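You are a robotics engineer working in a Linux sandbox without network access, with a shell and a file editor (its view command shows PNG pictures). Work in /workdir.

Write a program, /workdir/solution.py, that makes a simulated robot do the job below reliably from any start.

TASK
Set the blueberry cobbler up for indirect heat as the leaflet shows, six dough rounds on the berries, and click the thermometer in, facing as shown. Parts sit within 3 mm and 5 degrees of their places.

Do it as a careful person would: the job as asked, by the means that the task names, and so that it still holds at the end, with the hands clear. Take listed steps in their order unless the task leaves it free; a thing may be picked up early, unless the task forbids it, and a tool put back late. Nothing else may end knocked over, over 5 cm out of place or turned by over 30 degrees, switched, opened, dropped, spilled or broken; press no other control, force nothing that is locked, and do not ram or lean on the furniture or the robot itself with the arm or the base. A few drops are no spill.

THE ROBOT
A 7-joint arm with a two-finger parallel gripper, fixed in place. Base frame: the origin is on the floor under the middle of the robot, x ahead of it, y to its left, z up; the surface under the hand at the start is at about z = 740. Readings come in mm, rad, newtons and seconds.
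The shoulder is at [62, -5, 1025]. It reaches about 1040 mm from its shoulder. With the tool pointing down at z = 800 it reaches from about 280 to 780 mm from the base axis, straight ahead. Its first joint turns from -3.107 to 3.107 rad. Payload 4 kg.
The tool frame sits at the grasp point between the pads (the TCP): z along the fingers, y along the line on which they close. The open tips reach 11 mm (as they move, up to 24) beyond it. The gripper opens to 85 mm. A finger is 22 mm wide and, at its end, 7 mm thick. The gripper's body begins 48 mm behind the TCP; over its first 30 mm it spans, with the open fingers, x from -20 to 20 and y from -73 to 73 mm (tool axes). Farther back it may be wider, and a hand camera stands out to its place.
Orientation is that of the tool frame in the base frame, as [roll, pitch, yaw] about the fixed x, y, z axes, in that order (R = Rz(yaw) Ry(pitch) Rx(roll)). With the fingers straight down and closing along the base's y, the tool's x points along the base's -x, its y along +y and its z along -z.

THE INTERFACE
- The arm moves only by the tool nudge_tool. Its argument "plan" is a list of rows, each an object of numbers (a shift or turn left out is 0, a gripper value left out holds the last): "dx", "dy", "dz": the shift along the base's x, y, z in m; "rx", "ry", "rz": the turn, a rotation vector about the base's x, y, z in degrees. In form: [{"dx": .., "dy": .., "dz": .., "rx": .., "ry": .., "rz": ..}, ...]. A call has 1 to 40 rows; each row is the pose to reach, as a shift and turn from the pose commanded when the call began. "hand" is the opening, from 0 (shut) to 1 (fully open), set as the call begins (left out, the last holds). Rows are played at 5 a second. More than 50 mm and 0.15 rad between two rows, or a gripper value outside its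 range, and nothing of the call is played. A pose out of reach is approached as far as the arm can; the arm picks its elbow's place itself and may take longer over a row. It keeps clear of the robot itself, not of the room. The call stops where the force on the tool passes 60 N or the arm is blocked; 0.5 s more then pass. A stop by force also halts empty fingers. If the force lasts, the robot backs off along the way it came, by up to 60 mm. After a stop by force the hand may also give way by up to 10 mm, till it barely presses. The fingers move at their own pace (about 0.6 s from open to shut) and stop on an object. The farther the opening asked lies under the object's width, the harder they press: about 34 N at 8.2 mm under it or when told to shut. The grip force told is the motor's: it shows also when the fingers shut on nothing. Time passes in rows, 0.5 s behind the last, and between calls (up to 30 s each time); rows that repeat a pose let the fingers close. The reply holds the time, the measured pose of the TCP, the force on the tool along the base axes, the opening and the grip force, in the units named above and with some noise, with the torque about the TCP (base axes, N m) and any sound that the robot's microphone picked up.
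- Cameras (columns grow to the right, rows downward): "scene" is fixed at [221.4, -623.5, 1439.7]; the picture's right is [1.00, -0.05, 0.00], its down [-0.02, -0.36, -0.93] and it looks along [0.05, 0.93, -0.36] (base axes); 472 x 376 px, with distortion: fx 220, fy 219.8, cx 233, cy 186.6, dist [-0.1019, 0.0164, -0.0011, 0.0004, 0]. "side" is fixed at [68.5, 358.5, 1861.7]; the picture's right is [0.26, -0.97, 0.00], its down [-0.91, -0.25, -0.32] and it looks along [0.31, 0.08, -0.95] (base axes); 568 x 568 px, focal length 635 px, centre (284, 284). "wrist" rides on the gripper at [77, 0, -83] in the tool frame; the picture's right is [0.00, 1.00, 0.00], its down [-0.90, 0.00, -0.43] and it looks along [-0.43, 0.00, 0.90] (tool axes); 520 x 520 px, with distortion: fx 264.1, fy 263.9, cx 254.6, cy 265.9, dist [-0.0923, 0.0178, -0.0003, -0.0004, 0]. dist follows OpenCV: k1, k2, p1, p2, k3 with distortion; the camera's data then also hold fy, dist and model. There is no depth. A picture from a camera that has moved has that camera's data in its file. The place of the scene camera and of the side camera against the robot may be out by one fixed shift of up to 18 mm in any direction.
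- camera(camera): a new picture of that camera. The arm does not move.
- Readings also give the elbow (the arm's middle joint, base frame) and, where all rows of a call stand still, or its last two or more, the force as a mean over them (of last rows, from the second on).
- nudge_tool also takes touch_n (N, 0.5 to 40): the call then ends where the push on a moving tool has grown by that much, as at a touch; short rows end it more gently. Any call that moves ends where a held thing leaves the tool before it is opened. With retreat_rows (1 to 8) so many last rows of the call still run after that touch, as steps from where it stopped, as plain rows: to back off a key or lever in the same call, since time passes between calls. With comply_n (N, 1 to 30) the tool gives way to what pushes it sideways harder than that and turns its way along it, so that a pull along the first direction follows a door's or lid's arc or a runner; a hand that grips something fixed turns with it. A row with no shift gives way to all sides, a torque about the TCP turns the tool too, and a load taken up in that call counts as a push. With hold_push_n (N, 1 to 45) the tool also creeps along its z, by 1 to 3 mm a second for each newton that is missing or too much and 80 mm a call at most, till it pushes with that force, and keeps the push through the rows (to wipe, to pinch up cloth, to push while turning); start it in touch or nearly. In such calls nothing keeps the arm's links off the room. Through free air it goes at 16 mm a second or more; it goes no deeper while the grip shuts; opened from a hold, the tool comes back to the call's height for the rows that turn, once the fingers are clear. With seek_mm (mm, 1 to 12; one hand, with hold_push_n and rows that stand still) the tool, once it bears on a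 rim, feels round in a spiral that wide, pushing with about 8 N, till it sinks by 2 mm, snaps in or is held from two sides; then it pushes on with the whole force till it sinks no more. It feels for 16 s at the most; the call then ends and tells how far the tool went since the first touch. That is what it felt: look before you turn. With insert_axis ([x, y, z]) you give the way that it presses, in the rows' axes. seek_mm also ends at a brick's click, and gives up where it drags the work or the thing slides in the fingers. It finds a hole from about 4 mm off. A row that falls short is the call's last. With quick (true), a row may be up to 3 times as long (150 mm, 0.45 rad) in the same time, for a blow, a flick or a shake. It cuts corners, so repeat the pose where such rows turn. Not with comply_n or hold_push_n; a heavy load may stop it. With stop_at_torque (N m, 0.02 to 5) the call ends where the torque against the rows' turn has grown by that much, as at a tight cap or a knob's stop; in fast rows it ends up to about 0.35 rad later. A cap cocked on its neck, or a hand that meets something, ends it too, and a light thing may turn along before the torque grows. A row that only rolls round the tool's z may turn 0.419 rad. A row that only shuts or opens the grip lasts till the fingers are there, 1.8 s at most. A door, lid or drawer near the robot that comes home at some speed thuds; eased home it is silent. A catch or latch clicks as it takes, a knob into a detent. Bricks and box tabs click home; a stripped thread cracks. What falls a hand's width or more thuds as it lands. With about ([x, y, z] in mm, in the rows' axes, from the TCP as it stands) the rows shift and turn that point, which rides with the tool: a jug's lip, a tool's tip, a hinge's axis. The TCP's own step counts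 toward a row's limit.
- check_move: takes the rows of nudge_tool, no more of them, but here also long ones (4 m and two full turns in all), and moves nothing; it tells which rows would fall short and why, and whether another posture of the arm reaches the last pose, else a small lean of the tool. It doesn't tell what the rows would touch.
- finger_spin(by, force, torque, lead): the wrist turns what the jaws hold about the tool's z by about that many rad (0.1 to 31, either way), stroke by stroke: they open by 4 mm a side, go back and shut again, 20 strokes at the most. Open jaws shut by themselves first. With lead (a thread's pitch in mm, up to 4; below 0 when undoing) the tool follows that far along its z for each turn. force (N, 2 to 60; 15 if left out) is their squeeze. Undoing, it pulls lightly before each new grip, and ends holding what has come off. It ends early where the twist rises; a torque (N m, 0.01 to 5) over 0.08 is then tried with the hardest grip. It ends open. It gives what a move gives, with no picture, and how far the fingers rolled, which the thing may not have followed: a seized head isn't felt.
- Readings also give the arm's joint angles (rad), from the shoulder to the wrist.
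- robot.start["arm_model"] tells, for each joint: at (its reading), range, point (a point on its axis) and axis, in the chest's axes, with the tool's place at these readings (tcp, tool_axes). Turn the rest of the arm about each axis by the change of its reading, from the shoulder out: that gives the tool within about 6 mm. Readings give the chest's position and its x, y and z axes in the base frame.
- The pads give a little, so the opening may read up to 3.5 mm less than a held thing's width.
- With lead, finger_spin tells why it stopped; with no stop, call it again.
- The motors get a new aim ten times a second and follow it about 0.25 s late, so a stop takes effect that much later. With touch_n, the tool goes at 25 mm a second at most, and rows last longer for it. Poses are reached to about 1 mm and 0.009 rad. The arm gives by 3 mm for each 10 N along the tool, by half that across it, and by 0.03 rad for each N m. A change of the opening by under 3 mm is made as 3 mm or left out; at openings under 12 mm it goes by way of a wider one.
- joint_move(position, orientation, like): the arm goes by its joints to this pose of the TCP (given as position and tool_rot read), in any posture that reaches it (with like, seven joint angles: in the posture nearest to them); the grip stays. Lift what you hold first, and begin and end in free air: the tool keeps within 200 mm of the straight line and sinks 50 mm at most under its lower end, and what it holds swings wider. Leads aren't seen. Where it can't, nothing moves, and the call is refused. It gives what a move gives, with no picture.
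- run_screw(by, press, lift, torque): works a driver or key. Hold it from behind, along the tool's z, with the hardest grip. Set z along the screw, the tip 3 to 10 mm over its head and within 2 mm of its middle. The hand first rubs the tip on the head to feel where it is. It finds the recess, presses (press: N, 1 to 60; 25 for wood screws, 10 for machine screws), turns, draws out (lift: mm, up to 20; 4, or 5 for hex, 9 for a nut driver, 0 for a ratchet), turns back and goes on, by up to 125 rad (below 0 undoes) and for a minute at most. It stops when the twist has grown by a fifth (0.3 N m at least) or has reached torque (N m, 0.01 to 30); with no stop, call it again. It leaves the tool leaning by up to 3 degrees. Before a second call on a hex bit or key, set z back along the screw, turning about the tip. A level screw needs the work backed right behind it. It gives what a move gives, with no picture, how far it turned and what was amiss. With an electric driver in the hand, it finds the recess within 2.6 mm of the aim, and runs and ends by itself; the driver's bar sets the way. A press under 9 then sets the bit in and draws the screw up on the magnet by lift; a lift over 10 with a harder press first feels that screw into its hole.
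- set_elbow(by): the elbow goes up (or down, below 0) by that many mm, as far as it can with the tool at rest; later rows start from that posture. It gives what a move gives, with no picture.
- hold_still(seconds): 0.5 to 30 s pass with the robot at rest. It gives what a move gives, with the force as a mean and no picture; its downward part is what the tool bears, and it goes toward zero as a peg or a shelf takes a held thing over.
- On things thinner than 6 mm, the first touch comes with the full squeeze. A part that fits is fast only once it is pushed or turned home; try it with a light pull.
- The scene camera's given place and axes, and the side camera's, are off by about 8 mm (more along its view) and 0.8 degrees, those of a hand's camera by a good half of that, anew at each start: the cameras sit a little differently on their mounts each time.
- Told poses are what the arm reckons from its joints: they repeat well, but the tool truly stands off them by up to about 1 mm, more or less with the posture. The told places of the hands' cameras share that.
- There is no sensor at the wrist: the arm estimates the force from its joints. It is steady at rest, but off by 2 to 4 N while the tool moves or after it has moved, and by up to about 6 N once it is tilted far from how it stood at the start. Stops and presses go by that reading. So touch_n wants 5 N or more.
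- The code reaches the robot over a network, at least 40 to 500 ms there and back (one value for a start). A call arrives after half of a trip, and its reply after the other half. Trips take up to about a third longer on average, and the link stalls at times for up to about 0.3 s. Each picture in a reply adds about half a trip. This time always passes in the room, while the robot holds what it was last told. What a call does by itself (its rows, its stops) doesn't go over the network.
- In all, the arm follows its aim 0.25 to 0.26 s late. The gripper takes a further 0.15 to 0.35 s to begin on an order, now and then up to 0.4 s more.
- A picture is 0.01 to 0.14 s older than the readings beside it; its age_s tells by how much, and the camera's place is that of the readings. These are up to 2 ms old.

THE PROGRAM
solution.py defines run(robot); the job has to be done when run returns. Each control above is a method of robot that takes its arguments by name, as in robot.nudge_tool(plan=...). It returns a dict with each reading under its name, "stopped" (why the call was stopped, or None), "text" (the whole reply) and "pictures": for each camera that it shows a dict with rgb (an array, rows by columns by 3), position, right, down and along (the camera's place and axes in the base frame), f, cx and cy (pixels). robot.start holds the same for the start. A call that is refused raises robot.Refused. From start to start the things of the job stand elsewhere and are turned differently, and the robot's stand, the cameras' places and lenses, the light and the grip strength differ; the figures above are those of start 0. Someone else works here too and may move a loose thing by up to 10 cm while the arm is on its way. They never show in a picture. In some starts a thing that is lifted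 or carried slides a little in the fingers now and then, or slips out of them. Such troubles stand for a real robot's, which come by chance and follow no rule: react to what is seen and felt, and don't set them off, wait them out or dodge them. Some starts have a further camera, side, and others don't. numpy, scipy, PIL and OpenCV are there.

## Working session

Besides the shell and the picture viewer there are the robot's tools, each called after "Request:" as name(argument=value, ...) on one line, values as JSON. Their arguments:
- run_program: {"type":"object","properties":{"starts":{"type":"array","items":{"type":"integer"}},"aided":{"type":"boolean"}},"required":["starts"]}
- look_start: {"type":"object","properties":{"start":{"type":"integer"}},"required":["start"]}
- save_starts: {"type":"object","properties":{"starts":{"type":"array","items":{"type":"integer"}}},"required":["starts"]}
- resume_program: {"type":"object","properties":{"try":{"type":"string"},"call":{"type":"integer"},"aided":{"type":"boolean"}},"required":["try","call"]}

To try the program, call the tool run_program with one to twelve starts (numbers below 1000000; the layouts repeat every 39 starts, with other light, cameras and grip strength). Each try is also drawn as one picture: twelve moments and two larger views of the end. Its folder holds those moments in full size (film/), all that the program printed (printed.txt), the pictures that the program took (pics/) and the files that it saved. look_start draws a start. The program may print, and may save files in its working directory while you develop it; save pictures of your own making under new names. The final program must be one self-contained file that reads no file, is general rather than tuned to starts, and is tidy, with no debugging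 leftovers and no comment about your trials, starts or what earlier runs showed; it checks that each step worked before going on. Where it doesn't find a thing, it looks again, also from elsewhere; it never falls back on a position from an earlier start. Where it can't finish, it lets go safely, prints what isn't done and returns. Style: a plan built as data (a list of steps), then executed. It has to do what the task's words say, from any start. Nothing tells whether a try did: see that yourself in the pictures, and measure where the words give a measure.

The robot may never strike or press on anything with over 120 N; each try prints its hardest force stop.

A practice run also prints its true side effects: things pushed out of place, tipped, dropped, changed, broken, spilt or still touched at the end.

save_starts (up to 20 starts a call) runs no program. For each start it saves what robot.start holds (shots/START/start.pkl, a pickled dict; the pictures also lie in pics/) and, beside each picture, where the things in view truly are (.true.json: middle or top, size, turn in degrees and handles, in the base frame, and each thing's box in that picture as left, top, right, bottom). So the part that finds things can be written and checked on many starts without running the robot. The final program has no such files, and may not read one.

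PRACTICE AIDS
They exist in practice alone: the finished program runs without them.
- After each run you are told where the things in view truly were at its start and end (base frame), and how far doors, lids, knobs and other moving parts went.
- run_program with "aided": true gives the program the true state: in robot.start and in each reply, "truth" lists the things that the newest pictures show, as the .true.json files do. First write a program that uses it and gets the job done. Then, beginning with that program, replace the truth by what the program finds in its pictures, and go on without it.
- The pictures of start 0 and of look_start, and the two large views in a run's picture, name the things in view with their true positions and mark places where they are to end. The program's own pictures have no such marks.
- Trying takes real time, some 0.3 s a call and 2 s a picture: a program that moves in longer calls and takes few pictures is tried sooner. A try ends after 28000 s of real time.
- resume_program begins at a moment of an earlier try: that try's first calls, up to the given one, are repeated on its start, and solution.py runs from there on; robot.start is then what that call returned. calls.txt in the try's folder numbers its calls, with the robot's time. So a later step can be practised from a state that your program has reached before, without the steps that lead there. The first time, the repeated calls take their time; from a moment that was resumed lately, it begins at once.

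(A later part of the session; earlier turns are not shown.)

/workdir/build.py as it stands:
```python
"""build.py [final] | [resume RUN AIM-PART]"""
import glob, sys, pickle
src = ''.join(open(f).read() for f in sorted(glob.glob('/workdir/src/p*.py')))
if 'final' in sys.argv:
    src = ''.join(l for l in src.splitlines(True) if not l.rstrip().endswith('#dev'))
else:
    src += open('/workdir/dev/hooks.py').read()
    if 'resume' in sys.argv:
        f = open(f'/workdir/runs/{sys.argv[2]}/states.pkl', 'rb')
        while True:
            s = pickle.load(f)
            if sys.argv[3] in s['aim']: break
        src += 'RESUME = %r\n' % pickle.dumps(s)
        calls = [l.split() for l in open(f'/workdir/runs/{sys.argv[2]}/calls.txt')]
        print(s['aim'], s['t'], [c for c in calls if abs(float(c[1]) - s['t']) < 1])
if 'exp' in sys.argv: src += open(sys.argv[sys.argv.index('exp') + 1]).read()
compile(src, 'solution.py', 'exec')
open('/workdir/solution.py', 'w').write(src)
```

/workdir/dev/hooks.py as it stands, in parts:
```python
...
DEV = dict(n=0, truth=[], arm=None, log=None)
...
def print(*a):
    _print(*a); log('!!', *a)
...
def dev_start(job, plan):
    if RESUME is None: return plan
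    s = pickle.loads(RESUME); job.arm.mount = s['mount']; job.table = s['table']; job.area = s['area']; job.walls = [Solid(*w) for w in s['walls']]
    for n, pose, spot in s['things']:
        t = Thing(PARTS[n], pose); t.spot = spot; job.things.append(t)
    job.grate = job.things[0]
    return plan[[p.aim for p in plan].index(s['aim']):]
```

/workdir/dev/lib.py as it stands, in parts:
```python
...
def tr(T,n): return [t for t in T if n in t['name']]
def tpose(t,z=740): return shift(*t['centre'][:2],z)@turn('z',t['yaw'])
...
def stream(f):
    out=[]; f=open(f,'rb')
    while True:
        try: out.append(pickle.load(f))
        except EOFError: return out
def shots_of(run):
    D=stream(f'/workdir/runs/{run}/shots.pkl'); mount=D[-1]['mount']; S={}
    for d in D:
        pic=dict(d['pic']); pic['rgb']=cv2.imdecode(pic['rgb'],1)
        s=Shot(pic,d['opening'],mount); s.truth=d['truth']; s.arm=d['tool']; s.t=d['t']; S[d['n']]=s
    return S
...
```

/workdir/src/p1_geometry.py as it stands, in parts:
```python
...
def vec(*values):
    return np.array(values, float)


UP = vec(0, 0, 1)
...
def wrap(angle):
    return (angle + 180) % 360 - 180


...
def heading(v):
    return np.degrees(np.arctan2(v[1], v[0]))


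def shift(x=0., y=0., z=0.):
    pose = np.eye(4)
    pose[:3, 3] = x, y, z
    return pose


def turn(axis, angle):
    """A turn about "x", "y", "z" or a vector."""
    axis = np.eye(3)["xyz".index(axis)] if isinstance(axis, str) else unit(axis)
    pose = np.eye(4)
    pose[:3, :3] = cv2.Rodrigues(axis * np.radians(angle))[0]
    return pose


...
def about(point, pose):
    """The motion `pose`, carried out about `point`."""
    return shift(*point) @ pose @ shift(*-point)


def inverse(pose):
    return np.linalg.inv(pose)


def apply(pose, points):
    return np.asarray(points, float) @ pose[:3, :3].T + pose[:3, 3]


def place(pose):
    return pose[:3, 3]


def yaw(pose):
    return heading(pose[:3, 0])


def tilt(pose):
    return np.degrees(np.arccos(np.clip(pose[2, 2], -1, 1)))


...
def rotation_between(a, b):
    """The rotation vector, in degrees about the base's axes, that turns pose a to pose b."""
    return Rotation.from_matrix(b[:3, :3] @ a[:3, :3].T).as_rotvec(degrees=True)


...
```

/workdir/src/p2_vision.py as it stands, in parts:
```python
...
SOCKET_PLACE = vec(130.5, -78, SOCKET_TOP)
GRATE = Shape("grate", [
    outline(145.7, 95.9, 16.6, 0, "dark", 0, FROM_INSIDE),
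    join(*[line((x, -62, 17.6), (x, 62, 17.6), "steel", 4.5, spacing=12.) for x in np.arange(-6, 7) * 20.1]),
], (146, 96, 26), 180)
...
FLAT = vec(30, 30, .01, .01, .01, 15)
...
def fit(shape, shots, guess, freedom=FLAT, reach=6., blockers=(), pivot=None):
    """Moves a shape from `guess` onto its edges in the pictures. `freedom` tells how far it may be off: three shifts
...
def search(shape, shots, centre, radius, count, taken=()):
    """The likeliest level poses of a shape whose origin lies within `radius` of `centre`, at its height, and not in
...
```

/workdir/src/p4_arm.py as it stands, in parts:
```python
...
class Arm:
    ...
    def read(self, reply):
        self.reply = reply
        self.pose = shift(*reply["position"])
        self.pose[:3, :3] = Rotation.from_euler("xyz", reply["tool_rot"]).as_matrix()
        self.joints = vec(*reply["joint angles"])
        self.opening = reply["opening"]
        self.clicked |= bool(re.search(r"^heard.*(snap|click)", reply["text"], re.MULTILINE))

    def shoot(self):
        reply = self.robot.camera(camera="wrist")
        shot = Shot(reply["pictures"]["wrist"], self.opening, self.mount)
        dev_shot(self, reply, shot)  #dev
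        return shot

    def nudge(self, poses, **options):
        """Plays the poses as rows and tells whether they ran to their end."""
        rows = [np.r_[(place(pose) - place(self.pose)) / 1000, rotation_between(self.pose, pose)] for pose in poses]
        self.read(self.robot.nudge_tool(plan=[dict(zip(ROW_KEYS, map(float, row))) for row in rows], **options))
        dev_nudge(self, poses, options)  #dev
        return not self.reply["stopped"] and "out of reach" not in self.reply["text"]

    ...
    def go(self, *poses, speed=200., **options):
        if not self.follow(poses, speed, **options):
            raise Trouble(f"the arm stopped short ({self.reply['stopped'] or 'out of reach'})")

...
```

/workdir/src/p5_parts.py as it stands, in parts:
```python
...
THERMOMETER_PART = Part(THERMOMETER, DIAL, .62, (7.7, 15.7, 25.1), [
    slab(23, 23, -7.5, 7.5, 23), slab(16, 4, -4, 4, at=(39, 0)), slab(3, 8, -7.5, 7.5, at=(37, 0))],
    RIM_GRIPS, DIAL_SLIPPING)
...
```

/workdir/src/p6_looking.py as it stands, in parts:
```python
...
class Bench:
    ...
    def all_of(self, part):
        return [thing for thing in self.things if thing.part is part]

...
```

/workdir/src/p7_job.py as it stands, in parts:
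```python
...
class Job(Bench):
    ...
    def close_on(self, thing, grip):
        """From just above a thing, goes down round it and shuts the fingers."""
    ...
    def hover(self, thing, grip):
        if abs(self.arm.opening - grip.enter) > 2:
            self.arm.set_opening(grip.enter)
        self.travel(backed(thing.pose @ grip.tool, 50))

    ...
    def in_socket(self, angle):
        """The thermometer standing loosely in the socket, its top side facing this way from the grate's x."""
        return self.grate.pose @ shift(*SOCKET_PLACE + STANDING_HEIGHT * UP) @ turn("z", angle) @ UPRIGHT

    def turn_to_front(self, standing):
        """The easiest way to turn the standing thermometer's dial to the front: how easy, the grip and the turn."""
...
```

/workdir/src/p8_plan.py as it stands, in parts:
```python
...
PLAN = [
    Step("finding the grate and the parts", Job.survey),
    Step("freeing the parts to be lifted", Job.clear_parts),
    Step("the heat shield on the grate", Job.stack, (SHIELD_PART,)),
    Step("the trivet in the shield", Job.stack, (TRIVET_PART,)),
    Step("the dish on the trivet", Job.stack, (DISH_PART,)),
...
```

```bash
cd /workdir; cat > dev/t36.py <<'EOF'
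exec(open('/workdir/dev/lib.py').read())
for d in sorted(sum((glob.glob('/workdir/runs/'+p+'*') for p in sys.argv[1:]),[])):
    D=stream(d+'/shots.pkl'); last=None; out=[]; G=None
    for s in D:
        g=tr(s['truth'],'baking'); G=tpose(g[0]) if g else G
        t=tr(s['truth'],'trivet'); di=tr(s['truth'],'dish')
        if not t or G is None or abs(t[0]['centre'][2]-776)>1: continue
        f=lambda t:(apply(inverse(G),t['centre'])[:2]+(14,0)).round(1).tolist()
        v=(f(t[0]),f(di[0])+[di[0]['centre'][2]] if di and np.hypot(*f(di[0]))<30 else None)
        if v!=last: out.append('#%d T%s D%s'%(s['n'],*v))
        last=v
    print(d[14:],*out,sep=' | ')
EOF
python3 dev/t36.py 031_start1 031_start5 031_start9 033; sed -n '/the dish on/,/front middle/p' runs/033_start10/log.txt| grep -v "seek\|way" | cut -c1-190
```

```text
031_start10
031_start11 | #19 T[-0.0, -0.8] DNone | #32 T[-0.0, -0.8] D[1.0, 0.2, 837.0] | #33 T[-0.0, -0.8] D[0.0, 0.2, 817.0]
031_start12 | #19 T[1.0, 0.3] DNone | #23 T[1.0, 0.3] D[3.9, 1.5, 838.0] | #24 T[1.0, 0.3] D[2.9, 2.4, 817.0] | #27 T[0.9, 2.3] D[2.8, 3.4, 857.0] | #28 T[0.9, 2.3] D[1.0, 0.3, 838.0] | #29 T[0.9, 2.3] D[-0.1, 2.3, 817.0] | #32 T[0.9, 2.3] D[-1.2, 3.2, 858.0] | #33 T[0.9, 2.3] D[3.0, -0.6, 838.0] | #34 T[0.9, 2.3] D[0.9, 1.3, 817.0]
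031_start13 | #25 T[-0.0, 0.3] DNone | #29 T[-0.0, 0.3] D[1.0, 0.3, 838.0] | #30 T[-0.0, 0.3] D[-0.0, 0.3, 817.0]
031_start5 | #19 T[-1.0, 0.0] DNone | #23 T[-1.0, 0.0] D[0.0, 1.0, 838.0] | #24 T[-1.0, 0.0] D[-1.0, 1.0, 817.0] | #38 T[-1.0, 0.0] D[-1.0, 0.0, 817.0]
031_start9 | #20 T[-1.0, 0.3] DNone | #24 T[-1.0, 0.3] D[0.1, 1.2, 838.0] | #25 T[-1.0, 0.3] D[-1.9, 1.4, 817.0] | #28 T[-1.0, 0.3] D[-1.9, 2.4, 857.0] | #29 T[-1.0, 0.3] D[-0.1, -0.8, 838.0] | #30 T[-1.0, 0.3] D[-1.1, -0.7, 817.0]
033_start10 | #19 T[-1.0, 1.0] DNone | #23 T[-1.0, 1.0] D[0.0, 0.0, 838.0] | #24 T[-1.0, 1.0] D[1.0, 0.0, 817.0] | #27 T[-1.0, 3.0] D[1.0, 1.0, 858.0] | #28 T[-1.0, 3.0] D[-1.0, -2.0, 841.0] | #29 T[-1.0, 3.0] D[-1.0, -1.0, 817.0]
033_start13 | #25 T[-0.1, 1.3] DNone | #29 T[-0.1, 1.3] D[2.0, -0.6, 837.0] | #30 T[-0.1, 1.3] D[1.0, 0.3, 817.0] | #70 T[-0.0, 0.3] D[1.0, 0.3, 817.0] | #74 T[-0.1, 1.3] D[1.0, 0.3, 817.0]
033_start14 | #22 T[-1.0, -0.8] DNone | #26 T[-1.0, -0.8] D[1.0, -0.7, 837.0] | #27 T[-1.0, -0.8] D[-0.9, -1.8, 817.0]
033_start4 | #22 T[-1.0, -0.3] DNone | #26 T[-1.0, -0.3] D[1.0, -2.2, 829.0] | #27 T[-1.0, -0.3] D[1.0, -1.2, 817.0] | #30 T[-1.0, -0.3] D[1.0, -0.2, 857.0] | #31 T[-1.0, -0.3] D[-1.0, -0.3, 834.0] | #32 T[-1.0, -0.3] D[-1.0, -0.3, 817.0]
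033_start6 | #21 T[0.6, -0.7] DNone | #25 T[0.6, -0.7] D[0.6, -2.1, 838.0] | #26 T[0.6, -0.7] D[-0.1, -1.4, 817.0]
033_start7 | #29 T[1.0, 0.0] DNone | #33 T[1.0, 0.0] D[2.0, 0.0, 837.0] | #34 T[1.0, 0.0] D[0.0, 0.0, 817.0]
033_start8 | #22 T[0.0, -1.2] DNone | #26 T[0.0, -1.2] D[2.0, -0.2, 837.0] | #27 T[0.0, -1.2] D[2.0, -2.2, 817.0] | #30 T[0.0, -1.2] D[2.1, -3.2, 851.0] | #31 T[0.0, -1.2] D[-1.0, 0.7, 840.0] | #32 T[0.0, -1.2] D[-1.0, -1.3, 817.0] | #92 T[0.0, -0.2] D[-1.0, -1.3, 817.0]
033_start9 | #20 T[-1.0, 0.3] DNone | #24 T[-1.0, 0.3] D[-0.0, 0.2, 837.0] | #25 T[-1.0, 0.3] D[-1.1, -0.7, 817.0] | #62 T[-1.0, 0.6] D[-1.1, -0.4, 817.0]
== the dish on the trivet t 126.30
  #20 top dish [383.4  80.6 739.6] tilt 0.0 err [ 0.4 -0.4 -0.4] yaw 0.3 truetilt 0
  grip dish lean 13 (0.00 0.22)
  near 0.87 (1.48 0.55)
  #21 near dish [383.4  80.6 739.6] tilt 0.0 err [ 0.4 -0.4 -0.4] yaw 0.3 truetilt 0
  shut 3.60 37.00 (0.70 -1.20 4.10) [0.4 0.1 0.7]
  #22 hold (0.70 False [ 0.2 -0.2 -1. ] [ 0.1 -0.1 -0.1]) 3.60 36.30 err [ 0.5 -1.  -0.1] yaw 0.3 truetilt 1
  #23 hold (0.68 False [ 0.3 -0.5  0.4] [-0.9  0.5 -0.4]) 3.60 36.60 err [-0.   1.7 -0.6] yaw 0.9 truetilt 1
  lowered [-0.6 -0.9 -1. ] [-0.4  0.2 -0.4] -2.80 3.60 36.10
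  grate 0.90 (0.19 0.13)
  #24 sits dish (0 0) 0.96 miss 2.50 [ 0.3 -1.4] err [0.7 0.  1.1] yaw -0.4 truetilt 0
  #25 top dish [531.  447.8 790.8] tilt 0.0 err [ 1.  -0.2 -0.2] yaw -0.3 truetilt 0
  grip dish lean 13 (0.00 0.07)
  near 0.80 (2.03 0.84)
  #26 near dish [531.  447.8 790.8] tilt 0.0 err [ 1.  -0.2 -0.2] yaw -0.3 truetilt 0
  shut 3.60 36.60 (-1.30 -0.30 2.70) [0.3 0.5 0.3]
  #27 hold (0.79 True [ 1.6 -0.9  3.9] [-2.  -0.3  0.2]) 3.60 36.50 err [ 0.6  0.3 -2.9] yaw 0.1 truetilt 1
  #28 hold (0.70 True [ 1.4 -0.8  4.1] [-2.1 -0.   0.1]) 3.60 36.00 err [ 1.   0.8 -2.4] yaw 0.2 truetilt 1
  lowered [-1.5 -0.  -0.1] [-0.4  0.1 -1.6] -6.30 3.60 36.10
  grate 0.85 (0.09 0.04)
  #29 sits dish (0 0) 0.95 miss 1.48 [-0.4 -0.1] err [ 0.9 -0.9  1. ] yaw -0.0 truetilt 0
== the front middle dough round t 199.80
```

```bash
cd /workdir; cat > dev/t37.py <<'EOF'
exec(open('/workdir/dev/lib.py').read())
import re
FR=GRATE._replace(edges=GRATE.edges[:1])
for d in sorted(sum((glob.glob('/workdir/runs/'+p+'*') for p in sys.argv[1:]),[])):
    log=open(d+'/log.txt').read(); m=re.search(r'^grate \[(.*?)\] (\S+) \S+ \(.*?\) (\d+)',log,re.M); n=int(m.group(3))
    S=shots_of(d[14:]); g=tr(S[n-5].truth,'baking')[0]; G=shift(*map(float,m.group(1).split()))@turn('z',float(m.group(2)))
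    print(d[14:],'survey err',(place(G)-(*g['centre'][:2],740)).round(1),round(wrap(2*(yaw(G)-g['yaw']))/2,1))
    out=[]
    for k in range(n-7,n-2):
        a=fit(GRATE,[S[k]],G,FLAT,4.); b=fit(FR,[S[k]],G,FLAT,4.)
        out.append('%s %s'%((place(a.pose)-place(G))[:2].round(1),(place(b.pose)-place(G))[:2].round(1)))
    print('   views',*out,sep=' | ')
    ins=sorted({int(x) for x in re.findall(r'#(\d+) sits',log)}); out=[]
    for k in ins[:5]:
        b=fit(FR,[S[k]],G,FLAT,4.); out.append('%s %.1f'%((place(b.pose)-(*g['centre'][:2],740))[:2].round(1),wrap(2*(yaw(b.pose)-g['yaw']))/2))
    print('   inspect err',*out,sep=' | ')
EOF
python3 dev/t37.py 033
```

```text
033_start10 survey err [ 0.5  0.2 -0.4] 0.0
   views | [ 0.3 -0.1] [0.3 0.1] | [-0.   0.2] [-0.   0.3] | [ 0.  -0.1] [0. 0.] | [-0.2  0. ] [-0.2  0.5] | [-0.1 -0.1] [-0.1  0. ]
   inspect err | [0.4 0.1] 0.0 | [0.6 0. ] -0.0 | [0.4 0.1] 0.1 | [0.5 0.2] 0.1 | [0.1 0.3] 0.0
033_start13 survey err [-0.5  0.   0.1] 0.4
   views | [ 0.1 -0.1] [ 0.2 -0.1] | [-0.2  0.3] [-0.1  0.3] | [ 0.1 -0.3] [ 0.2 -0.3] | [0.5 0.2] [0.7 0.2] | [-0.3 -0.2] [-0.2 -0.2]
   inspect err | [-0.2  0. ] 0.4 | [-0.1  0. ] 0.4 | [-0.3 -0.3] 0.4 | [-0.  -0.2] 0.4 | [-0.1 -0.1] 0.5
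033_start14 survey err [ 0.4  1.4 -0.7] -0.1
   views | [ 0.2 -0.5] [ 0.3 -0.5] | [-1.2  0.5] [-1.1  0.5] | [-0.3  0.2] [-0.   0.1] | [0.2 0.5] [0.6 0.5] | [-0.1 -0.2] [ 0.1 -0.3]
   inspect err | [0.1 1.7] -0.1 | [0.2 1.6] -0.0 | [0.3 1.6] -0.1 | [0.5 1.4] -0.1 | [0.3 1.6] -0.1
033_start4 survey err [-0.6 -0.1 -0.7] -0.4
   views | [ 0.3 -0.1] [ 0.3 -0. ] | [-0.4  0.2] [-0.4  0.4] | [0.1 0.1] [0.1 0.2] | [-0. -0.] [-0.   0.2] | [-0.2  0.1] [-0.2  0.1]
   inspect err | [-0.4 -0.1] -0.4 | [-0.6 -0. ] -0.4 | [-0.6  0.1] -0.3 | [-0.6 -0.1] -0.4 | [-0.5  0.2] -0.3
033_start6 survey err [-0.7 -0.1 -0.3] -0.1
   views | [0. 0.] [0.2 0.1] | [0.  0.3] [0.1 0.5] | [-0.1  0.1] [-0.   0.2] | [0.1 0.1] [0.3 0.2] | [-0.  -0.3] [ 0.1 -0.2]
   inspect err | [-0.4 -0. ] 0.0 | [-0.6  0.3] 0.0 | [-0.4  0.2] -0.0 | [-0.7  0.2] 0.0 | [-0.5  0.2] 0.0
033_start7 survey err [-0.7  0.  -0.2] -0.1
   views | [-0.2 -0.2] [-0.1 -0.2] | [0.1 0.2] [0.2 0.2] | [ 0.1 -0.1] [ 0.2 -0. ] | [ 0.2 -0.1] [ 0.4 -0.1] | [ 0. -0.] [ 0.1 -0. ]
   inspect err | [-0.7  0.2] 0.0 | [-0.7 -0. ] 0.0 | [-0.5 -0.2] 0.0 | [-0.7  0.1] -0.0 | [-0.7 -0.1] -0.0
033_start8 survey err [-1.1 -1.2  0.2] -0.3
   views | [ 0.4 -0.2] [0.4 0. ] | [-0.2  0. ] [-0.1  0.2] | [-0.1  0.2] [-0.1  0.4] | [0.1 0.1] [0.1 0.5] | [-0.1  0.1] [-0.1  0.3]
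   inspect err | [-1.2 -0.9] -0.3 | [-1.  -1.3] -0.3 | [-1.  -1.1] -0.3 | [-1. -1.] -0.3 | [-1.2 -0.6] -0.3
033_start9 survey err [-0.4  0.4 -0.3] 0.5
   views | [ 0.2 -0.1] [0.2 0.1] | [-0.6 -0.1] [-0.6  0.1] | [0.2 0. ] [0.2 0.2] | [-0.3  0.1] [-0.3  0.2] | [-0.2 -0. ] [-0.2  0.1]
   inspect err | [-0.6  0.5] 0.5 | [-0.3  0.8] 0.5 | [-0.5  0.8] 0.6 | [-0.2  0.6] 0.5 | [-0.3  0.6] 0.5
```

```bash
cd /workdir; grep -n -B12 -A6 "to be found" runs/033_start7/log.txt | cut -c1-170; sed -n '/== the thermo/,$p' runs/033_start6/log.txt | grep -v "seek\|way" | cut -c1-170
```

```text
105-  grip dough round lean 0 (0.00 0.61)
106-  shut 41.80 1.60 (3.40 2.50 3.40) [-0.3 -0.5 -0.7]
107-  way 20.00
108-  lowered [0. 0. 0.] [ 1.2  0.5 -0.6] 0.60 41.80 1.30
109-  #43 round 0.59 41.80 1.30 err [-1.1 -0.2 -0. ] yaw 0.0 truetilt 0
110-  #43 down 0.59 -0.99
111-  grate 0.93 (0.22 0.02)
112-  #44 sits dough round (-56 -28) 0.86 miss 0.81 [-0.1 -0.2] err [-0.8 -0.3 -0. ] yaw 0.0 truetilt 0
113-== the front right dough round t 268.20
114-    seek dough round (0.44 0.40 0.40 0.39 0.17 0.17)
115-    seek dough round (0.44 0.39 0.39 0.33 0.24 0.23)
116-    seek dough round (0.44 0.42 0.39 0.39 0.33 0.31)
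117:!! Trouble with the front right dough round: the dough round isn't to be found.
118-    seek dough round (0.78 0.71 0.71 0.68 0.17 0.16)
119-  #55 top dough round [ 299.  -182.7  746.9] tilt 18.5 err [-0.9 -0.6  0.4] yaw 0.0 truetilt 19
120-  way 20.00
121-  grip dough round lean 12 (0.12 0.94)
122-  near 0.93 (2.12 2.55)
123-  #56 near dough round [ 299.4 -183.   746.3] tilt 19.7 err [-0.6 -0.6 -0.3] yaw 0.0 truetilt 19
--
181-  #77 near dough round [ 454.6 -456.8  825. ] tilt 0.0 err [-0.4  0.2 -0. ] yaw 0.0 truetilt 0
182-    nudge 472.70 stopped in row 3: the held thing left the tool; th ()  (0.28 0.00) (1.50 1.10 2.40) 42.10 0.50
183-  shut 42.10 0.90 (1.60 1.20 2.50) [-0.8  0.3  0.1]
184-  way 20.00
185-  lowered [0. 0. 0.] [-0.2 -0.5 -0.6] 2.30 42.10 1.40
186-  #78 round 0.53 42.10 1.40 err [ 0.3  0.9 -0. ] yaw 0.0 truetilt 0
187-  #78 down 0.53 -0.77
188-  grate 0.92 (0.31 0.04)
189-== the back right dough round t 487.90
190-    seek dough round (0.50 0.49 0.49 0.48 0.19 0.18)
191-    seek dough round (0.50 0.50 0.50 0.48 0.31 0.28)
192-    seek dough round (0.50 0.50 0.50 0.48 0.40 0.31)
193:!! Trouble with the back right dough round: the dough round isn't to be found.
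194-    seek dough round (0.73 0.73 0.69 0.69 0.22 0.13)
195-  #90 top dough round [ 405.1 -286.1  747.8] tilt 0.0 err [-0.9 -0.1 -0.2] yaw 0.0 truetilt 0
196-  way 20.00
197-  grip dough round lean 0 (0.00 0.70)
198-  near 0.87 (1.75 1.10)
199-  #91 near dough round [ 405.2 -286.2  747.8] tilt 0.0 err [-0.8 -0.2 -0.2] yaw 0.0 truetilt 0
== the thermometer clicked in, facing the front t 404.50
  #58 top thermometer [774.8 254.9 747.4] tilt 0.0 err [-0.5  0.3 -0.6] yaw -1.2 truetilt 91
  #60 top thermometer [774.8 254.9 747.4] tilt 0.0 err [-0.6  0.2 -0.6] yaw -0.7 truetilt 91
  grip thermometer lean 12 (0.30 0.69)
  near 0.90 (2.21 1.02)
  #61 near thermometer [774.7 255.  747.4] tilt 0.0 err [-0.7  0.4 -0.6] yaw -0.8 truetilt 91
  shut 45.90 37.70 (-0.10 1.00 1.30) [-0.7 -0.2  0.2]
  #62 hold (0.89 False [-0.2  0.1  0. ] [-0.1 -0.8 -0.7]) 45.90 37.80 err [-0.3  0.3  0.5] yaw -0.4 truetilt 91
  #63 hold (0.82 False [-0.1 -0.   0.3] [ 0.3 -0.9 -0.8]) 45.90 37.80 err [-0.9 -0.9  0.6] yaw -1.5 truetilt 91
  lowered [0. 0. 0.] [-0.4  0.1  0.3] 3.20 45.90 38.20
  #65 top thermometer [ 470.5 -452.1  747.4] tilt 0.0 err [-0.8  0.3 -0.6] yaw 1.4 truetilt 91
  grip thermometer lean 50 (0 0.57)
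  near 1.00 (1.83 3.50)
  #66 near thermometer [ 470.6 -452.   747.4] tilt 0.0 err [-0.7  0.3 -0.6] yaw 1.3 truetilt 91
  shut 45.90 37.70 (1.90 0.80 -1.60) [ 0.6 -0.   0.8]
  #67 hold (0.78 False [-0.3 -0.3 -0.2] [ 0.1 -1.4 -0.9]) 45.90 37.90 err [-0.1 -0.3  0.5] yaw 0.7 truetilt 91
  #68 hold (0.86 False [-0.2 -0.2 -1.6] [-0.  -3.5 -1.7]) 45.90 38.20 err [-0.1  1.   0.9] yaw -27.2 truetilt 2
  socket 0.67 [0.6 0.9 0. ] False
    nudge 498.40 stopped in row 10: the force on the tool changed b ()  (4.29 0.27) (-1.00 -1.00 -1.60) 45.90 37.90
  touch [ 1.  -0.8  4.1]
  worked in [ 0.5 -0.5  3.9] (0.20 -2.90 6.40)
  #69 hold (0.69 False [-0.6 -0.2 -0.2] [ 0.   0.4 -1.6]) 45.90 38.30 err [-0.1  0.9  0.8] yaw 57.8 truetilt 2
  tip [ 0.2  0.8 -5.4] 1.19
  #70 hold (0.81 False [-0.4 -0.2 -1.9] [-0.  -2.2 -0.9]) 45.90 37.90 err [0.6 1.7 0.1] yaw -21.8 truetilt 2
    nudge 510.10 stopped in row 9: the force on the tool changed by ()  (4.68 0.33) (1.90 -0.10 -0.60) 45.90 38.20
  touch [ 0.6 -0.6  4.6]
  worked in [ 0.9 -0.8  4. ] (-0.30 -3.10 7.80)
  #71 hold (0.70 False [-0.7 -0.2 -0.5] [-0.  -0.3 -0.7]) 45.90 37.90 err [0.2 0.7 1. ] yaw -73.5 truetilt 2
  tip [ 0.3 -0.1 -5.2] 0.69
  #72 hold (0.83 False [-0.1 -0.1 -0.7] [ 0.  -2.7 -1. ]) 45.90 37.90 err [-0.   0.6  0.3] yaw -27.9 truetilt 2
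    nudge 522.00 stopped in row 10: the force on the tool changed b ()  (3.99 0.08) (-0.90 -0.10 -0.50) 45.90 37.90
  touch [0.8 0.2 3.9]
  worked in [ 0.1 -0.2  1.5] (-0.30 -2.00 3.80)
  #73 hold (0.75 False [-0.5 -0.1 -0.4] [ 0.   2.6 -0.6]) 45.90 37.80 err [0.3 0.3 0.3] yaw 8.6 truetilt 1
  tip [-0.2  0.2 -7.8] 2.88
  shut 14.30 37.90 (1.00 -0.90 0.30) [-0.1  0.3  1. ]
  press 110.19 (-0.60 -2.90 4.40)
  press 110.19 (-0.70 -2.50 8.30)
  press 109.79 (-0.50 -2.00 12.60)
  press 109.29 (-1.90 -1.00 16.90)
  press 108.59 (-2.80 0.70 18.80)
  press 108.19 (-3.20 1.10 21.50)
  press 107.69 (-3.50 0.60 23.80)
  press 107.09 (-4.30 1.40 27.80)
  press 106.89 (-4.20 1.20 29.60)
  press 105.89 (-3.90 1.80 31.10)
  press 103.69 (-3.60 1.00 32.40)
  press 101.39 (-3.80 3.30 31.20)
  press 99.99 (-4.60 3.10 31.20)
  press 98.09 (-3.30 3.40 32.00)
    nudge 573.40 stopped in row 12: the force on the tool changed b ()  (7.33 0.17) (0.30 0.70 -0.50) 0.00 30.60
  press 123.59 (-0.40 0.70 3.10)
  press 123.39 (-1.40 1.30 8.20)
  press 123.39 (-1.30 2.20 12.00)
  press 123.39 (-1.90 1.40 15.70)
  press 123.39 (-2.70 1.90 19.10)
  press 123.39 (-1.70 2.20 22.40)
  press 123.39 (-2.80 2.30 26.30)
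  press 123.39 (-3.70 2.90 30.10)
  press 123.39 (-3.30 3.30 33.40)
  press 122.89 (-4.10 3.80 37.20)
  press 122.89 (-3.80 4.30 39.20)
  press 122.99 (-4.50 4.50 42.80)
  press 122.69 (-4.30 4.80 46.40)
  press 122.59 (-5.60 4.60 50.50)
  press 122.49 (-7.00 5.90 54.80)
!! Trouble with the thermometer clicked in, facing the front: the thermometer doesn't click in.
  shut 14.00 37.80 (-0.20 -0.70 0.60) [-0.3 -0.1  0.2]
  press 110.49 (-0.40 -0.40 5.30)
  press 110.49 (-0.30 0.30 9.40)
  press 110.39 (-1.90 0.10 14.00)
  press 110.29 (-1.50 0.20 17.60)
  press 108.69 (-1.60 0.10 16.40)
    nudge 606.30 None (heard: snap)  (0.91 0.00) (-2.00 0.10 20.00) 14.00 37.70
  press 107.59 (-2.00 0.10 20.00)
== the last look over the cobbler t 611.50
  grate 0.89 (0.04 0.04)
== None t 617.30
!! Done.
```

```bash
cd /workdir; grep -n "" runs/033_start6/calls.txt | awk '$2>520 && $2<612' | cut -d: -f2 | tr '\n' ';' | cut -c1-1500; cat > dev/t38.py <<'EOF'
exec(open('/workdir/dev/lib.py').read())
S=shots_of('033_start6')
for n in range(68,max(S)+1): print(n,S[n].t,[(t['centre'],t['yaw'],t['tilt']) for t in tr(S[n].truth,'thermo')], {k:v for t in tr(S[n].truth,'thermo') for k,v in t.items()} if n==68 else '')
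EOF
python3 dev/t38.py
```

```text
280 522.0 s nudge_tool;281 524.9 s nudge_tool;282 525.1 s camera;283 528.2 s nudge_tool;284 530.0 s nudge_tool;285 532.0 s nudge_tool;286 533.5 s nudge_tool;287 537.8 s joint_move;288 539.2 s nudge_tool;289 540.3 s nudge_tool;290 542.7 s nudge_tool;291 544.5 s nudge_tool;292 548.6 s nudge_tool;293 549.7 s nudge_tool;294 550.8 s nudge_tool;295 551.8 s nudge_tool;296 552.9 s nudge_tool;297 554.0 s nudge_tool;298 555.0 s nudge_tool;299 556.1 s nudge_tool;300 557.2 s nudge_tool;301 558.2 s nudge_tool;302 559.3 s nudge_tool;303 560.4 s nudge_tool;304 561.4 s nudge_tool;305 562.5 s nudge_tool;306 563.6 s nudge_tool;307 565.7 s nudge_tool;308 567.5 s nudge_tool;309 569.2 s nudge_tool;310 570.3 s nudge_tool;311 573.4 s nudge_tool;312 574.5 s nudge_tool;313 575.5 s nudge_tool;314 576.6 s nudge_tool;315 577.6 s nudge_tool;316 578.7 s nudge_tool;317 579.8 s nudge_tool;318 580.9 s nudge_tool;319 581.9 s nudge_tool;320 583.0 s nudge_tool;321 584.0 s nudge_tool;322 585.1 s nudge_tool;323 586.2 s nudge_tool;324 587.2 s nudge_tool;325 588.3 s nudge_tool;326 589.4 s nudge_tool;327 590.9 s nudge_tool;328 592.5 s nudge_tool;329 593.6 s nudge_tool;330 594.7 s nudge_tool;331 597.1 s nudge_tool;332 598.8 s nudge_tool;333 599.9 s nudge_tool;334 600.9 s nudge_tool;335 602.0 s nudge_tool;336 603.1 s nudge_tool;337 604.1 s nudge_tool;338 605.2 s nudge_tool;339 606.3 s nudge_tool;340 607.3 s nudge_tool;341 609.6 s nudge_tool;342 611.5 s nudge_tool;
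68 491.9 [([463.0, -175.0, 827.0], 145.0, 2)] {'name': 'grate thermometer', 'centre': [463.0, -175.0, 827.0], 'size': [46.0, 16.0, 77.0], 'yaw': 145.0, 'tilt': 2, 'foot_top_z': [788.0, 867.0]}
69 501.2 [([465.0, -175.0, 807.0], 145.0, 2)] 
70 504.1 [([463.0, -174.0, 823.0], 145.0, 2)] 
71 512.9 [([465.0, -175.0, 807.0], 145.0, 2)] 
72 515.8 [([463.0, -174.0, 822.0], 145.0, 2)] 
73 524.9 [([463.0, -176.0, 805.0], 145.0, 1)] 
74 617.3 [([465.0, -175.0, 798.0], -135.0, 2)] 
```

```bash
cd /workdir; python3 - <<'EOF'
exec(open('/workdir/dev/lib.py').read())
H=stream('/workdir/runs/033_start6/holds.pkl')
for h in H[-6:]: print(h['n'],heading(h['expected'][:3,2]),place(h['expected']),h['expected'][:3,0],h['seen'][:3,0]*57.3)
print(stream('/workdir/runs/033_start6/states.pkl')[-1]['things'][0])
EOF
cat > dev/e6.py <<'EOF'


def run(robot):
    job = Job(robot); dev_start(job, PLAN); arm = job.arm
    thing, = job.all_of(THERMOMETER_PART)
    def T(tag):
        arm.shoot()
        log('EXP', tag, [(t['centre'], t['yaw'], t['tilt'], t['foot_top_z']) for t in DEV['truth'] if 'thermo' in t['name']], 'tool', place(arm.pose), arm.reply['wrist_force'], arm.reply['ft_torque'], arm.clicked)
    job.standing = shift(.6, .9) @ job.in_socket(HEAD - yaw(job.grate.pose)); thing.pose = job.standing
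    _, grip, poses = job.turn_to_front(job.standing)
    log('EXP grip', tilt(grip.tool @ turn('x', 180)), place(job.standing))
    job.hover(thing, grip); T('hover')
    job.close_on(thing, grip); T('shut')
    arm.go(*[pose @ grip.tool for pose in poses]); T('turned')
    job.standing = poses[-1]
    for k in range(7):
        arm.nudge([shift(z=-2) @ arm.pose] * 2); T('press')
    mouth = apply(job.grate.pose, SOCKET_PLACE - 4 * UP)
    for axis in (job.standing[:3, 1], job.standing[:3, 2]):
        for a in (3, -3, -3, 3):
            arm.nudge([about(mouth, turn(axis, a * s)) @ arm.pose for s in (.5, 1, 1)]); T('rock %d' % a)
EOF
```

```text
68 -124.88707651635181 [ 463.14 -174.89  843.16] [-0. -0. -1.] [ -3.62  -1.91 -57.15]
69 -125.31127496128236 [ 465.08 -174.68  822.68] [ 0.01 -0.   -1.  ] [ -0.46   1.1  -57.29]
70 -125.09851352572538 [ 463.23 -173.62  838.21] [ 0. -0. -1.] [ -1.99  -1.3  -57.25]
71 -124.91980153239093 [ 465.3  -174.87  822.75] [ 0.  0. -1.] [ -0.65   0.22 -57.3 ]
72 -124.80116361712287 [ 463.47 -173.65  837.66] [-0.01  0.   -1.  ] [ -2.85  -1.46 -57.21]
73 -125.03711464218989 [ 462.86 -176.78  820.3 ] [ 0.01  0.   -1.  ] [  1.28   2.58 -57.23]
('grate', array([[  -0.71,    0.71,    0.  ,  611.25],
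       [  -0.71,   -0.71,    0.  , -137.85],
       [   0.  ,    0.  ,    1.  ,  739.71],
       [   0.  ,    0.  ,    0.  ,    1.  ]]), None)
```

```bash
cd /workdir; cat > dev/t39.py <<'EOF'
exec(open('/workdir/dev/lib.py').read())
import re
for d in sorted(sum((glob.glob('/workdir/runs/'+p+'*') for p in sys.argv[1:]),[])):
    L=open(d+'/log.txt').read().splitlines(); I=[i for i,l in enumerate(L) if l.startswith('  socket')]
    if not I: continue
    H={h['n']:h for h in stream(d+'/holds.pkl')}; D={s['n']:s for s in stream(d+'/shots.pkl')}
    i=I[0]; n=int(re.search(r'#(\d+)',L[i-1]).group(1)); h=H[n]; E=h['expected']
    so=vec(*map(float,re.search(r'\[(.*?)\]',L[i]).group(1).split()))
    rel=inverse(E)@h['seen']; t=tr(D[n]['truth'],'thermo')[0]
    mid=apply(inverse(E),t['centre'])-(15.5,0,0)
    tips=[l.split(']')[0].split('[')[1] for l in L[i:] if l.startswith('  tip')]
    touch=[(E[:3,:3].T@vec(*map(float,l.split(']')[0].split('[')[1].split()))).round(1) for l in L[i:] if l.startswith('  worked')]
    n2=[k for k in H if k>n][0]; t2=tr(D[n2]['truth'],'thermo')[0]; r2=inverse(H[n2]['expected'])@H[n2]['seen']
    print(d[14:].ljust(12),'socket(y,z)',(E[:3,:3].T@so)[1:].round(1),L[i].split()[1],'seen tip',(apply(rel,(55,0,0))-(55,0,0)).round(1),'pitch,spin',rotation_between(np.eye(4),rel)[1:].round(1),'true mid',mid.round(1),'tilt',t['tilt'],'| in',rotation_between(np.eye(4),r2)[1:].round(1),t2['tilt'],[x.split()[-1] for x in tips],touch[:1])
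EOF
python3 dev/t39.py 022 030 031 033
```

```text
022_start2   socket(y,z) [ 0.1 -1.2] 0.68 seen tip [ 0.3 -2.   0.6] pitch,spin [-1.3 -1.5] true mid [ 0.1 -0.6  0.8] tilt 1 | in [ 0.4 -1.2] 1 ['-5.5'] []
022_start20  socket(y,z) [0.4 0.3] 0.78 seen tip [ 0.2 -1.6  0.1] pitch,spin [-1.6 -1.2] true mid [ 1.4 -0.7 -0.8] tilt 1 | in [-2.5 -0.2] 2 ['-9.5'] []
022_start3   socket(y,z) [-1.4  0.1] 0.65 seen tip [ 0.8 -0.2 -0.7] pitch,spin [-0.5 -0.1] true mid [ 1.6  0.9 -0.5] tilt 1 | in [-0.2  1.1] 1 ['-5.9'] []
022_start34  socket(y,z) [-0.5  0.2] 0.52 seen tip [ 0.1 -0.6 -0.1] pitch,spin [-1.7 -0.3] true mid [ 0.5 -0.4 -0.5] tilt 1 | in [-1.4  0.8] 2 ['-7.9'] []
022_start35  socket(y,z) [-0.3 -0.9] 0.77 seen tip [ 0.5  0.7 -0. ] pitch,spin [-1.1  1. ] true mid [0.4 0.4 1.1] tilt 2 | in [0.6 0.3] 2 ['-5.9'] []
022_start36  socket(y,z) [-0.1 -1.7] 0.71 seen tip [ 0.6 -0.6  0.8] pitch,spin [-3.2 -0.3] true mid [0.2 0.1 0.9] tilt 1 | in [-1.8 -0.4] 1 ['-6.5'] []
030_start1   socket(y,z) [-0.6 -0.9] 0.55 seen tip [ 0.5 -0.1 -1.2] pitch,spin [1.3 0.1] true mid [ 0.3  0.2 -0.1] tilt 4 | in [-0.4 -0.1] 1 ['-2.4', '-9.'] [array([-1. ,  0.4, -0.1])]
031_start11  socket(y,z) [ 0.  -1.7] 0.56 seen tip [ 0.7  0.5 -0.2] pitch,spin [-1.3  0.8] true mid [1.3 0.7 0.9] tilt 1 | in [-1.3  0.3] 2 ['-8.7'] []
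031_start12  socket(y,z) [ 0.4 -1.1] 0.79 seen tip [-0.2 -0.7  0.2] pitch,spin [-3.7 -0.8] true mid [-0.9  0.1  0.8] tilt 2 | in [-2.2 -0.6] 2 ['-8.1'] []
031_start5   socket(y,z) [-0.2  1.3] 0.80 seen tip [ 0.4 -1.   0.9] pitch,spin [-2.1 -0.4] true mid [ 0.6 -0.4  0.3] tilt 1 | in [-0.5  0.8] 0 ['-8.'] [array([-2.1,  0.6, -0.4])]
033_start10  socket(y,z) [-1.3 -0.1] 0.61 seen tip [0.  0.2 0.1] pitch,spin [-0.9  0.4] true mid [0.1 0.  0.6] tilt 1 | in [1.2 0.3] 1 ['-8.3'] []
033_start13  socket(y,z) [ 0.2 -1.7] 0.56 seen tip [-0.   0.4 -1. ] pitch,spin [0.4 0.8] true mid [ 0.7 -0.   0.8] tilt 1 | in [0.6 0.5] 2 ['-8.5'] []
033_start14  socket(y,z) [ 0.7 -1.3] 0.66 seen tip [ 0.1 -0.2  0.2] pitch,spin [-1.8 -0. ] true mid [ 0.3  1.2 -0.1] tilt 1 | in [-0.9 -1.4] 1 ['-8.4'] []
033_start4   socket(y,z) [ 0.1 -0.7] 0.75 seen tip [ 0.3 -0.6  1.2] pitch,spin [-1.7 -0.8] true mid [0.2 0.4 0.3] tilt 1 | in [-0.9 -0. ] 1 ['-8.2'] [array([-1.6,  0.4,  0.3])]
033_start6   socket(y,z) [-0.  -1.1] 0.67 seen tip [-0.3 -1.8  1.8] pitch,spin [-3.5 -1.7] true mid [ 0.7 -0.   0.1] tilt 2 | in [ 0.4 -1.6] 2 ['-5.4', '-5.2', '-7.8'] [array([-3.9,  0.7,  0.1])]
033_start7   socket(y,z) [ 0.  -1.2] 0.74 seen tip [ 1.3  7.3 -2.2] pitch,spin [0.8 7.3] true mid [ 1.4  2.2 -0.4] tilt 5 | in [0.1 7.8] 0 ['-9.6'] [array([-0.6, -0.2, -0.3])]
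033_start8   socket(y,z) [ 0.6 -0.9] 0.44 seen tip [ 0.3  0.2 -1.6] pitch,spin [1.1 0.2] true mid [ 1.8 -0.3  0.4] tilt 1 | in [-0.5 -0. ] 1 ['-8.3'] [array([-2.3, -0.3,  0.1])]
033_start9   socket(y,z) [0.5 0.4] 0.65 seen tip [-0.2  0.6  0.8] pitch,spin [-2.6  0.9] true mid [-0.7 -0.1  0.1] tilt 1 | in [-1.4  0.9] 2 ['-6.3', '-8.4'] [array([-3.6, -0.1, -0. ])]
```

```bash
cd /workdir; echo "HEAD = -125" >> dev/e6.py; python3 build.py resume 033_start6 "thermometer" exp dev/e6.py
```

```text
the thermometer clicked in, facing the front 404.5 [['218', '404.5', 's', 'joint_move'], ['219', '404.7', 's', 'camera']]
```

Request:
resume_program(try="033_start6", call=285, aided=true)

```text
start 6: the program ran to its end; ended at 571 s after 40 calls; force stops 0; side effects: cb gauge is still touched; picture: runs/034_start6/film.png
truly, at the start (base frame, mm): iron baking grate middle [612.0, -138.0, 757.0], turned -135.0 degrees; heat shield middle [770.0, 66.0, 750.0], turned -44.0 degrees; wire trivet middle [510.0, -484.0, 755.0], turned 133.0 degrees; blueberry dish middle [249.0, -244.0, 766.0], turned -144.0 degrees; dough round middle [562.0, 117.0, 756.0], turned -41.0 degrees; dough round middle [478.0, 54.0, 758.0], turned 49.0 degrees; dough round middle [413.0, 16.0, 758.0], turned -99.0 degrees; dough round middle [576.0, 26.0, 758.0], turned -71.0 degrees; dough round middle [517.0, -22.0, 758.0], turned -48.0 degrees; dough round middle [478.0, -73.0, 758.0], turned 24.0 degrees; grate thermometer middle [766.0, 267.0, 748.0], turned 38.0 degrees; floured board middle [494.0, 6.0, 744.0], turned -140.0 degrees; wooden block middle [644.0, 184.0, 751.0], turned -135.0 degrees
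truly, at the end (base frame, mm): iron baking grate middle [612.0, -138.0, 757.0], turned -135.0 degrees; heat shield middle [621.0, -127.0, 767.0], turned 45.0 degrees; wire trivet middle [621.0, -128.0, 776.0], turned -135.0 degrees; blueberry dish middle [621.0, -127.0, 817.0], turned 45.0 degrees; dough round middle [602.0, -108.0, 835.0], turned -100.0 degrees; dough round middle [561.0, -147.0, 835.0], turned 86.0 degrees; dough round middle [641.0, -68.0, 835.0], turned -106.0 degrees; dough round middle [641.0, -147.0, 835.0], turned -102.0 degrees; dough round middle [602.0, -187.0, 835.0], turned -48.0 degrees; dough round middle [680.0, -108.0, 835.0], turned 17.0 degrees; grate thermometer middle [465.0, -174.0, 798.0], turned -135.0 degrees; floured board middle [493.0, 6.0, 744.0], turned -140.0 degrees; leaflet middle [792.0, -303.0, 873.0], turned -127.0 degrees; wooden block middle [644.0, 184.0, 751.0], turned -135.0 degrees
```

```bash
cd /workdir; cut -c1-220 runs/034_start6/log.txt
```

```text
EXP grip 90.00 [ 464.5 -174.1  818.7]
EXP hover (((463.00 -176.00 805.00) 145.00 2 (766.00 843.00))) tool [ 464.5 -173.7  899.1] (2.30 0.30 -1.20) (0.07 0.26 -0.11) False
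  shut 14.00 37.90 (1.20 1.10 0.70) [-0.6 -0.5  0.4]
EXP shut (((464.00 -175.00 805.00) 145.00 1 (766.00 843.00))) tool [ 463.9 -174.6  850.4] (1.20 1.10 0.70) (-0.08 0.00 0.06) False
EXP turned (((464.00 -175.00 804.00) -135.00 1 (765.00 843.00))) tool [ 463.4 -174.8  850. ] (0.80 -1.90 0.80) (-0.09 0.54 -0.16) False
EXP press (((464.00 -175.00 804.00) -135.00 1 (765.00 843.00))) tool [ 463.9 -175.   849.9] (-1.00 -0.70 4.20) (-0.09 0.56 -0.12) False
EXP press (((464.00 -175.00 804.00) -135.00 1 (765.00 843.00))) tool [ 464.  -175.   849.7] (-1.80 -0.50 7.60) (-0.08 0.56 -0.10) False
EXP press (((464.00 -175.00 803.00) -135.00 1 (765.00 842.00))) tool [ 464.2 -175.   849.4] (-3.20 -0.40 10.60) (-0.05 0.51 -0.05) False
EXP press (((464.00 -175.00 803.00) -135.00 1 (764.00 842.00))) tool [ 464.5 -174.9  848.6] (-3.60 -1.20 13.80) (0.07 0.50 -0.13) False
EXP press (((465.00 -175.00 802.00) -135.00 2 (763.00 842.00))) tool [ 465.2 -174.6  848.1] (-2.70 0.90 16.50) (0.01 0.47 -0.06) False
EXP press (((465.00 -175.00 802.00) -135.00 2 (763.00 841.00))) tool [ 465.6 -174.5  847.8] (-2.90 1.20 20.60) (0.02 0.49 -0.10) False
EXP press (((466.00 -175.00 801.00) -135.00 3 (762.00 841.00))) tool [ 466.4 -174.4  846.9] (-3.30 1.20 22.10) (0.10 0.39 0.01) False
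EXP rock 3 (((466.00 -176.00 801.00) -135.00 4 (761.00 841.00))) tool [ 468.5 -177.3  846.5] (-3.80 2.30 22.60) (0.12 0.39 -0.05) False
EXP rock -3 (((465.00 -175.00 801.00) -135.00 3 (761.00 841.00))) tool [ 466.  -174.5  846.1] (-2.40 -0.50 19.50) (0.32 0.57 0.08) False
EXP rock -3 (((464.00 -173.00 799.00) -135.00 3 (759.00 839.00))) tool [ 463.3 -171.4  844. ] (-2.60 0.30 16.80) (0.17 0.53 -0.02) False
    nudge 564.70 None (heard: snap)  (0.30 0.57) (-2.30 1.20 15.10) 14.00 37.50
EXP rock 3 (((465.00 -175.00 799.00) -135.00 3 (759.00 838.00))) tool [ 466.  -174.3  843.8] (-2.30 1.20 15.10) (0.07 0.32 -0.15) True
EXP rock 3 (((464.00 -176.00 799.00) -135.00 1 (760.00 837.00))) tool [ 463.3 -177.3  843.5] (-1.20 1.30 14.80) (-0.05 0.51 0.09) True
EXP rock -3 (((465.00 -174.00 798.00) -135.00 3 (759.00 838.00))) tool [ 466.3 -174.2  843.4] (-1.60 1.60 15.70) (0.13 0.27 -0.08) True
EXP rock -3 (((466.00 -174.00 798.00) -135.00 5 (758.00 839.00))) tool [ 468.1 -172.3  843.1] (-1.70 -1.50 14.40) (0.55 0.24 -0.18) True
EXP rock 3 (((465.00 -174.00 798.00) -135.00 3 (758.00 838.00))) tool [ 466.  -174.1  842.7] (-3.70 2.30 15.80) (-0.01 0.33 -0.15) True
```

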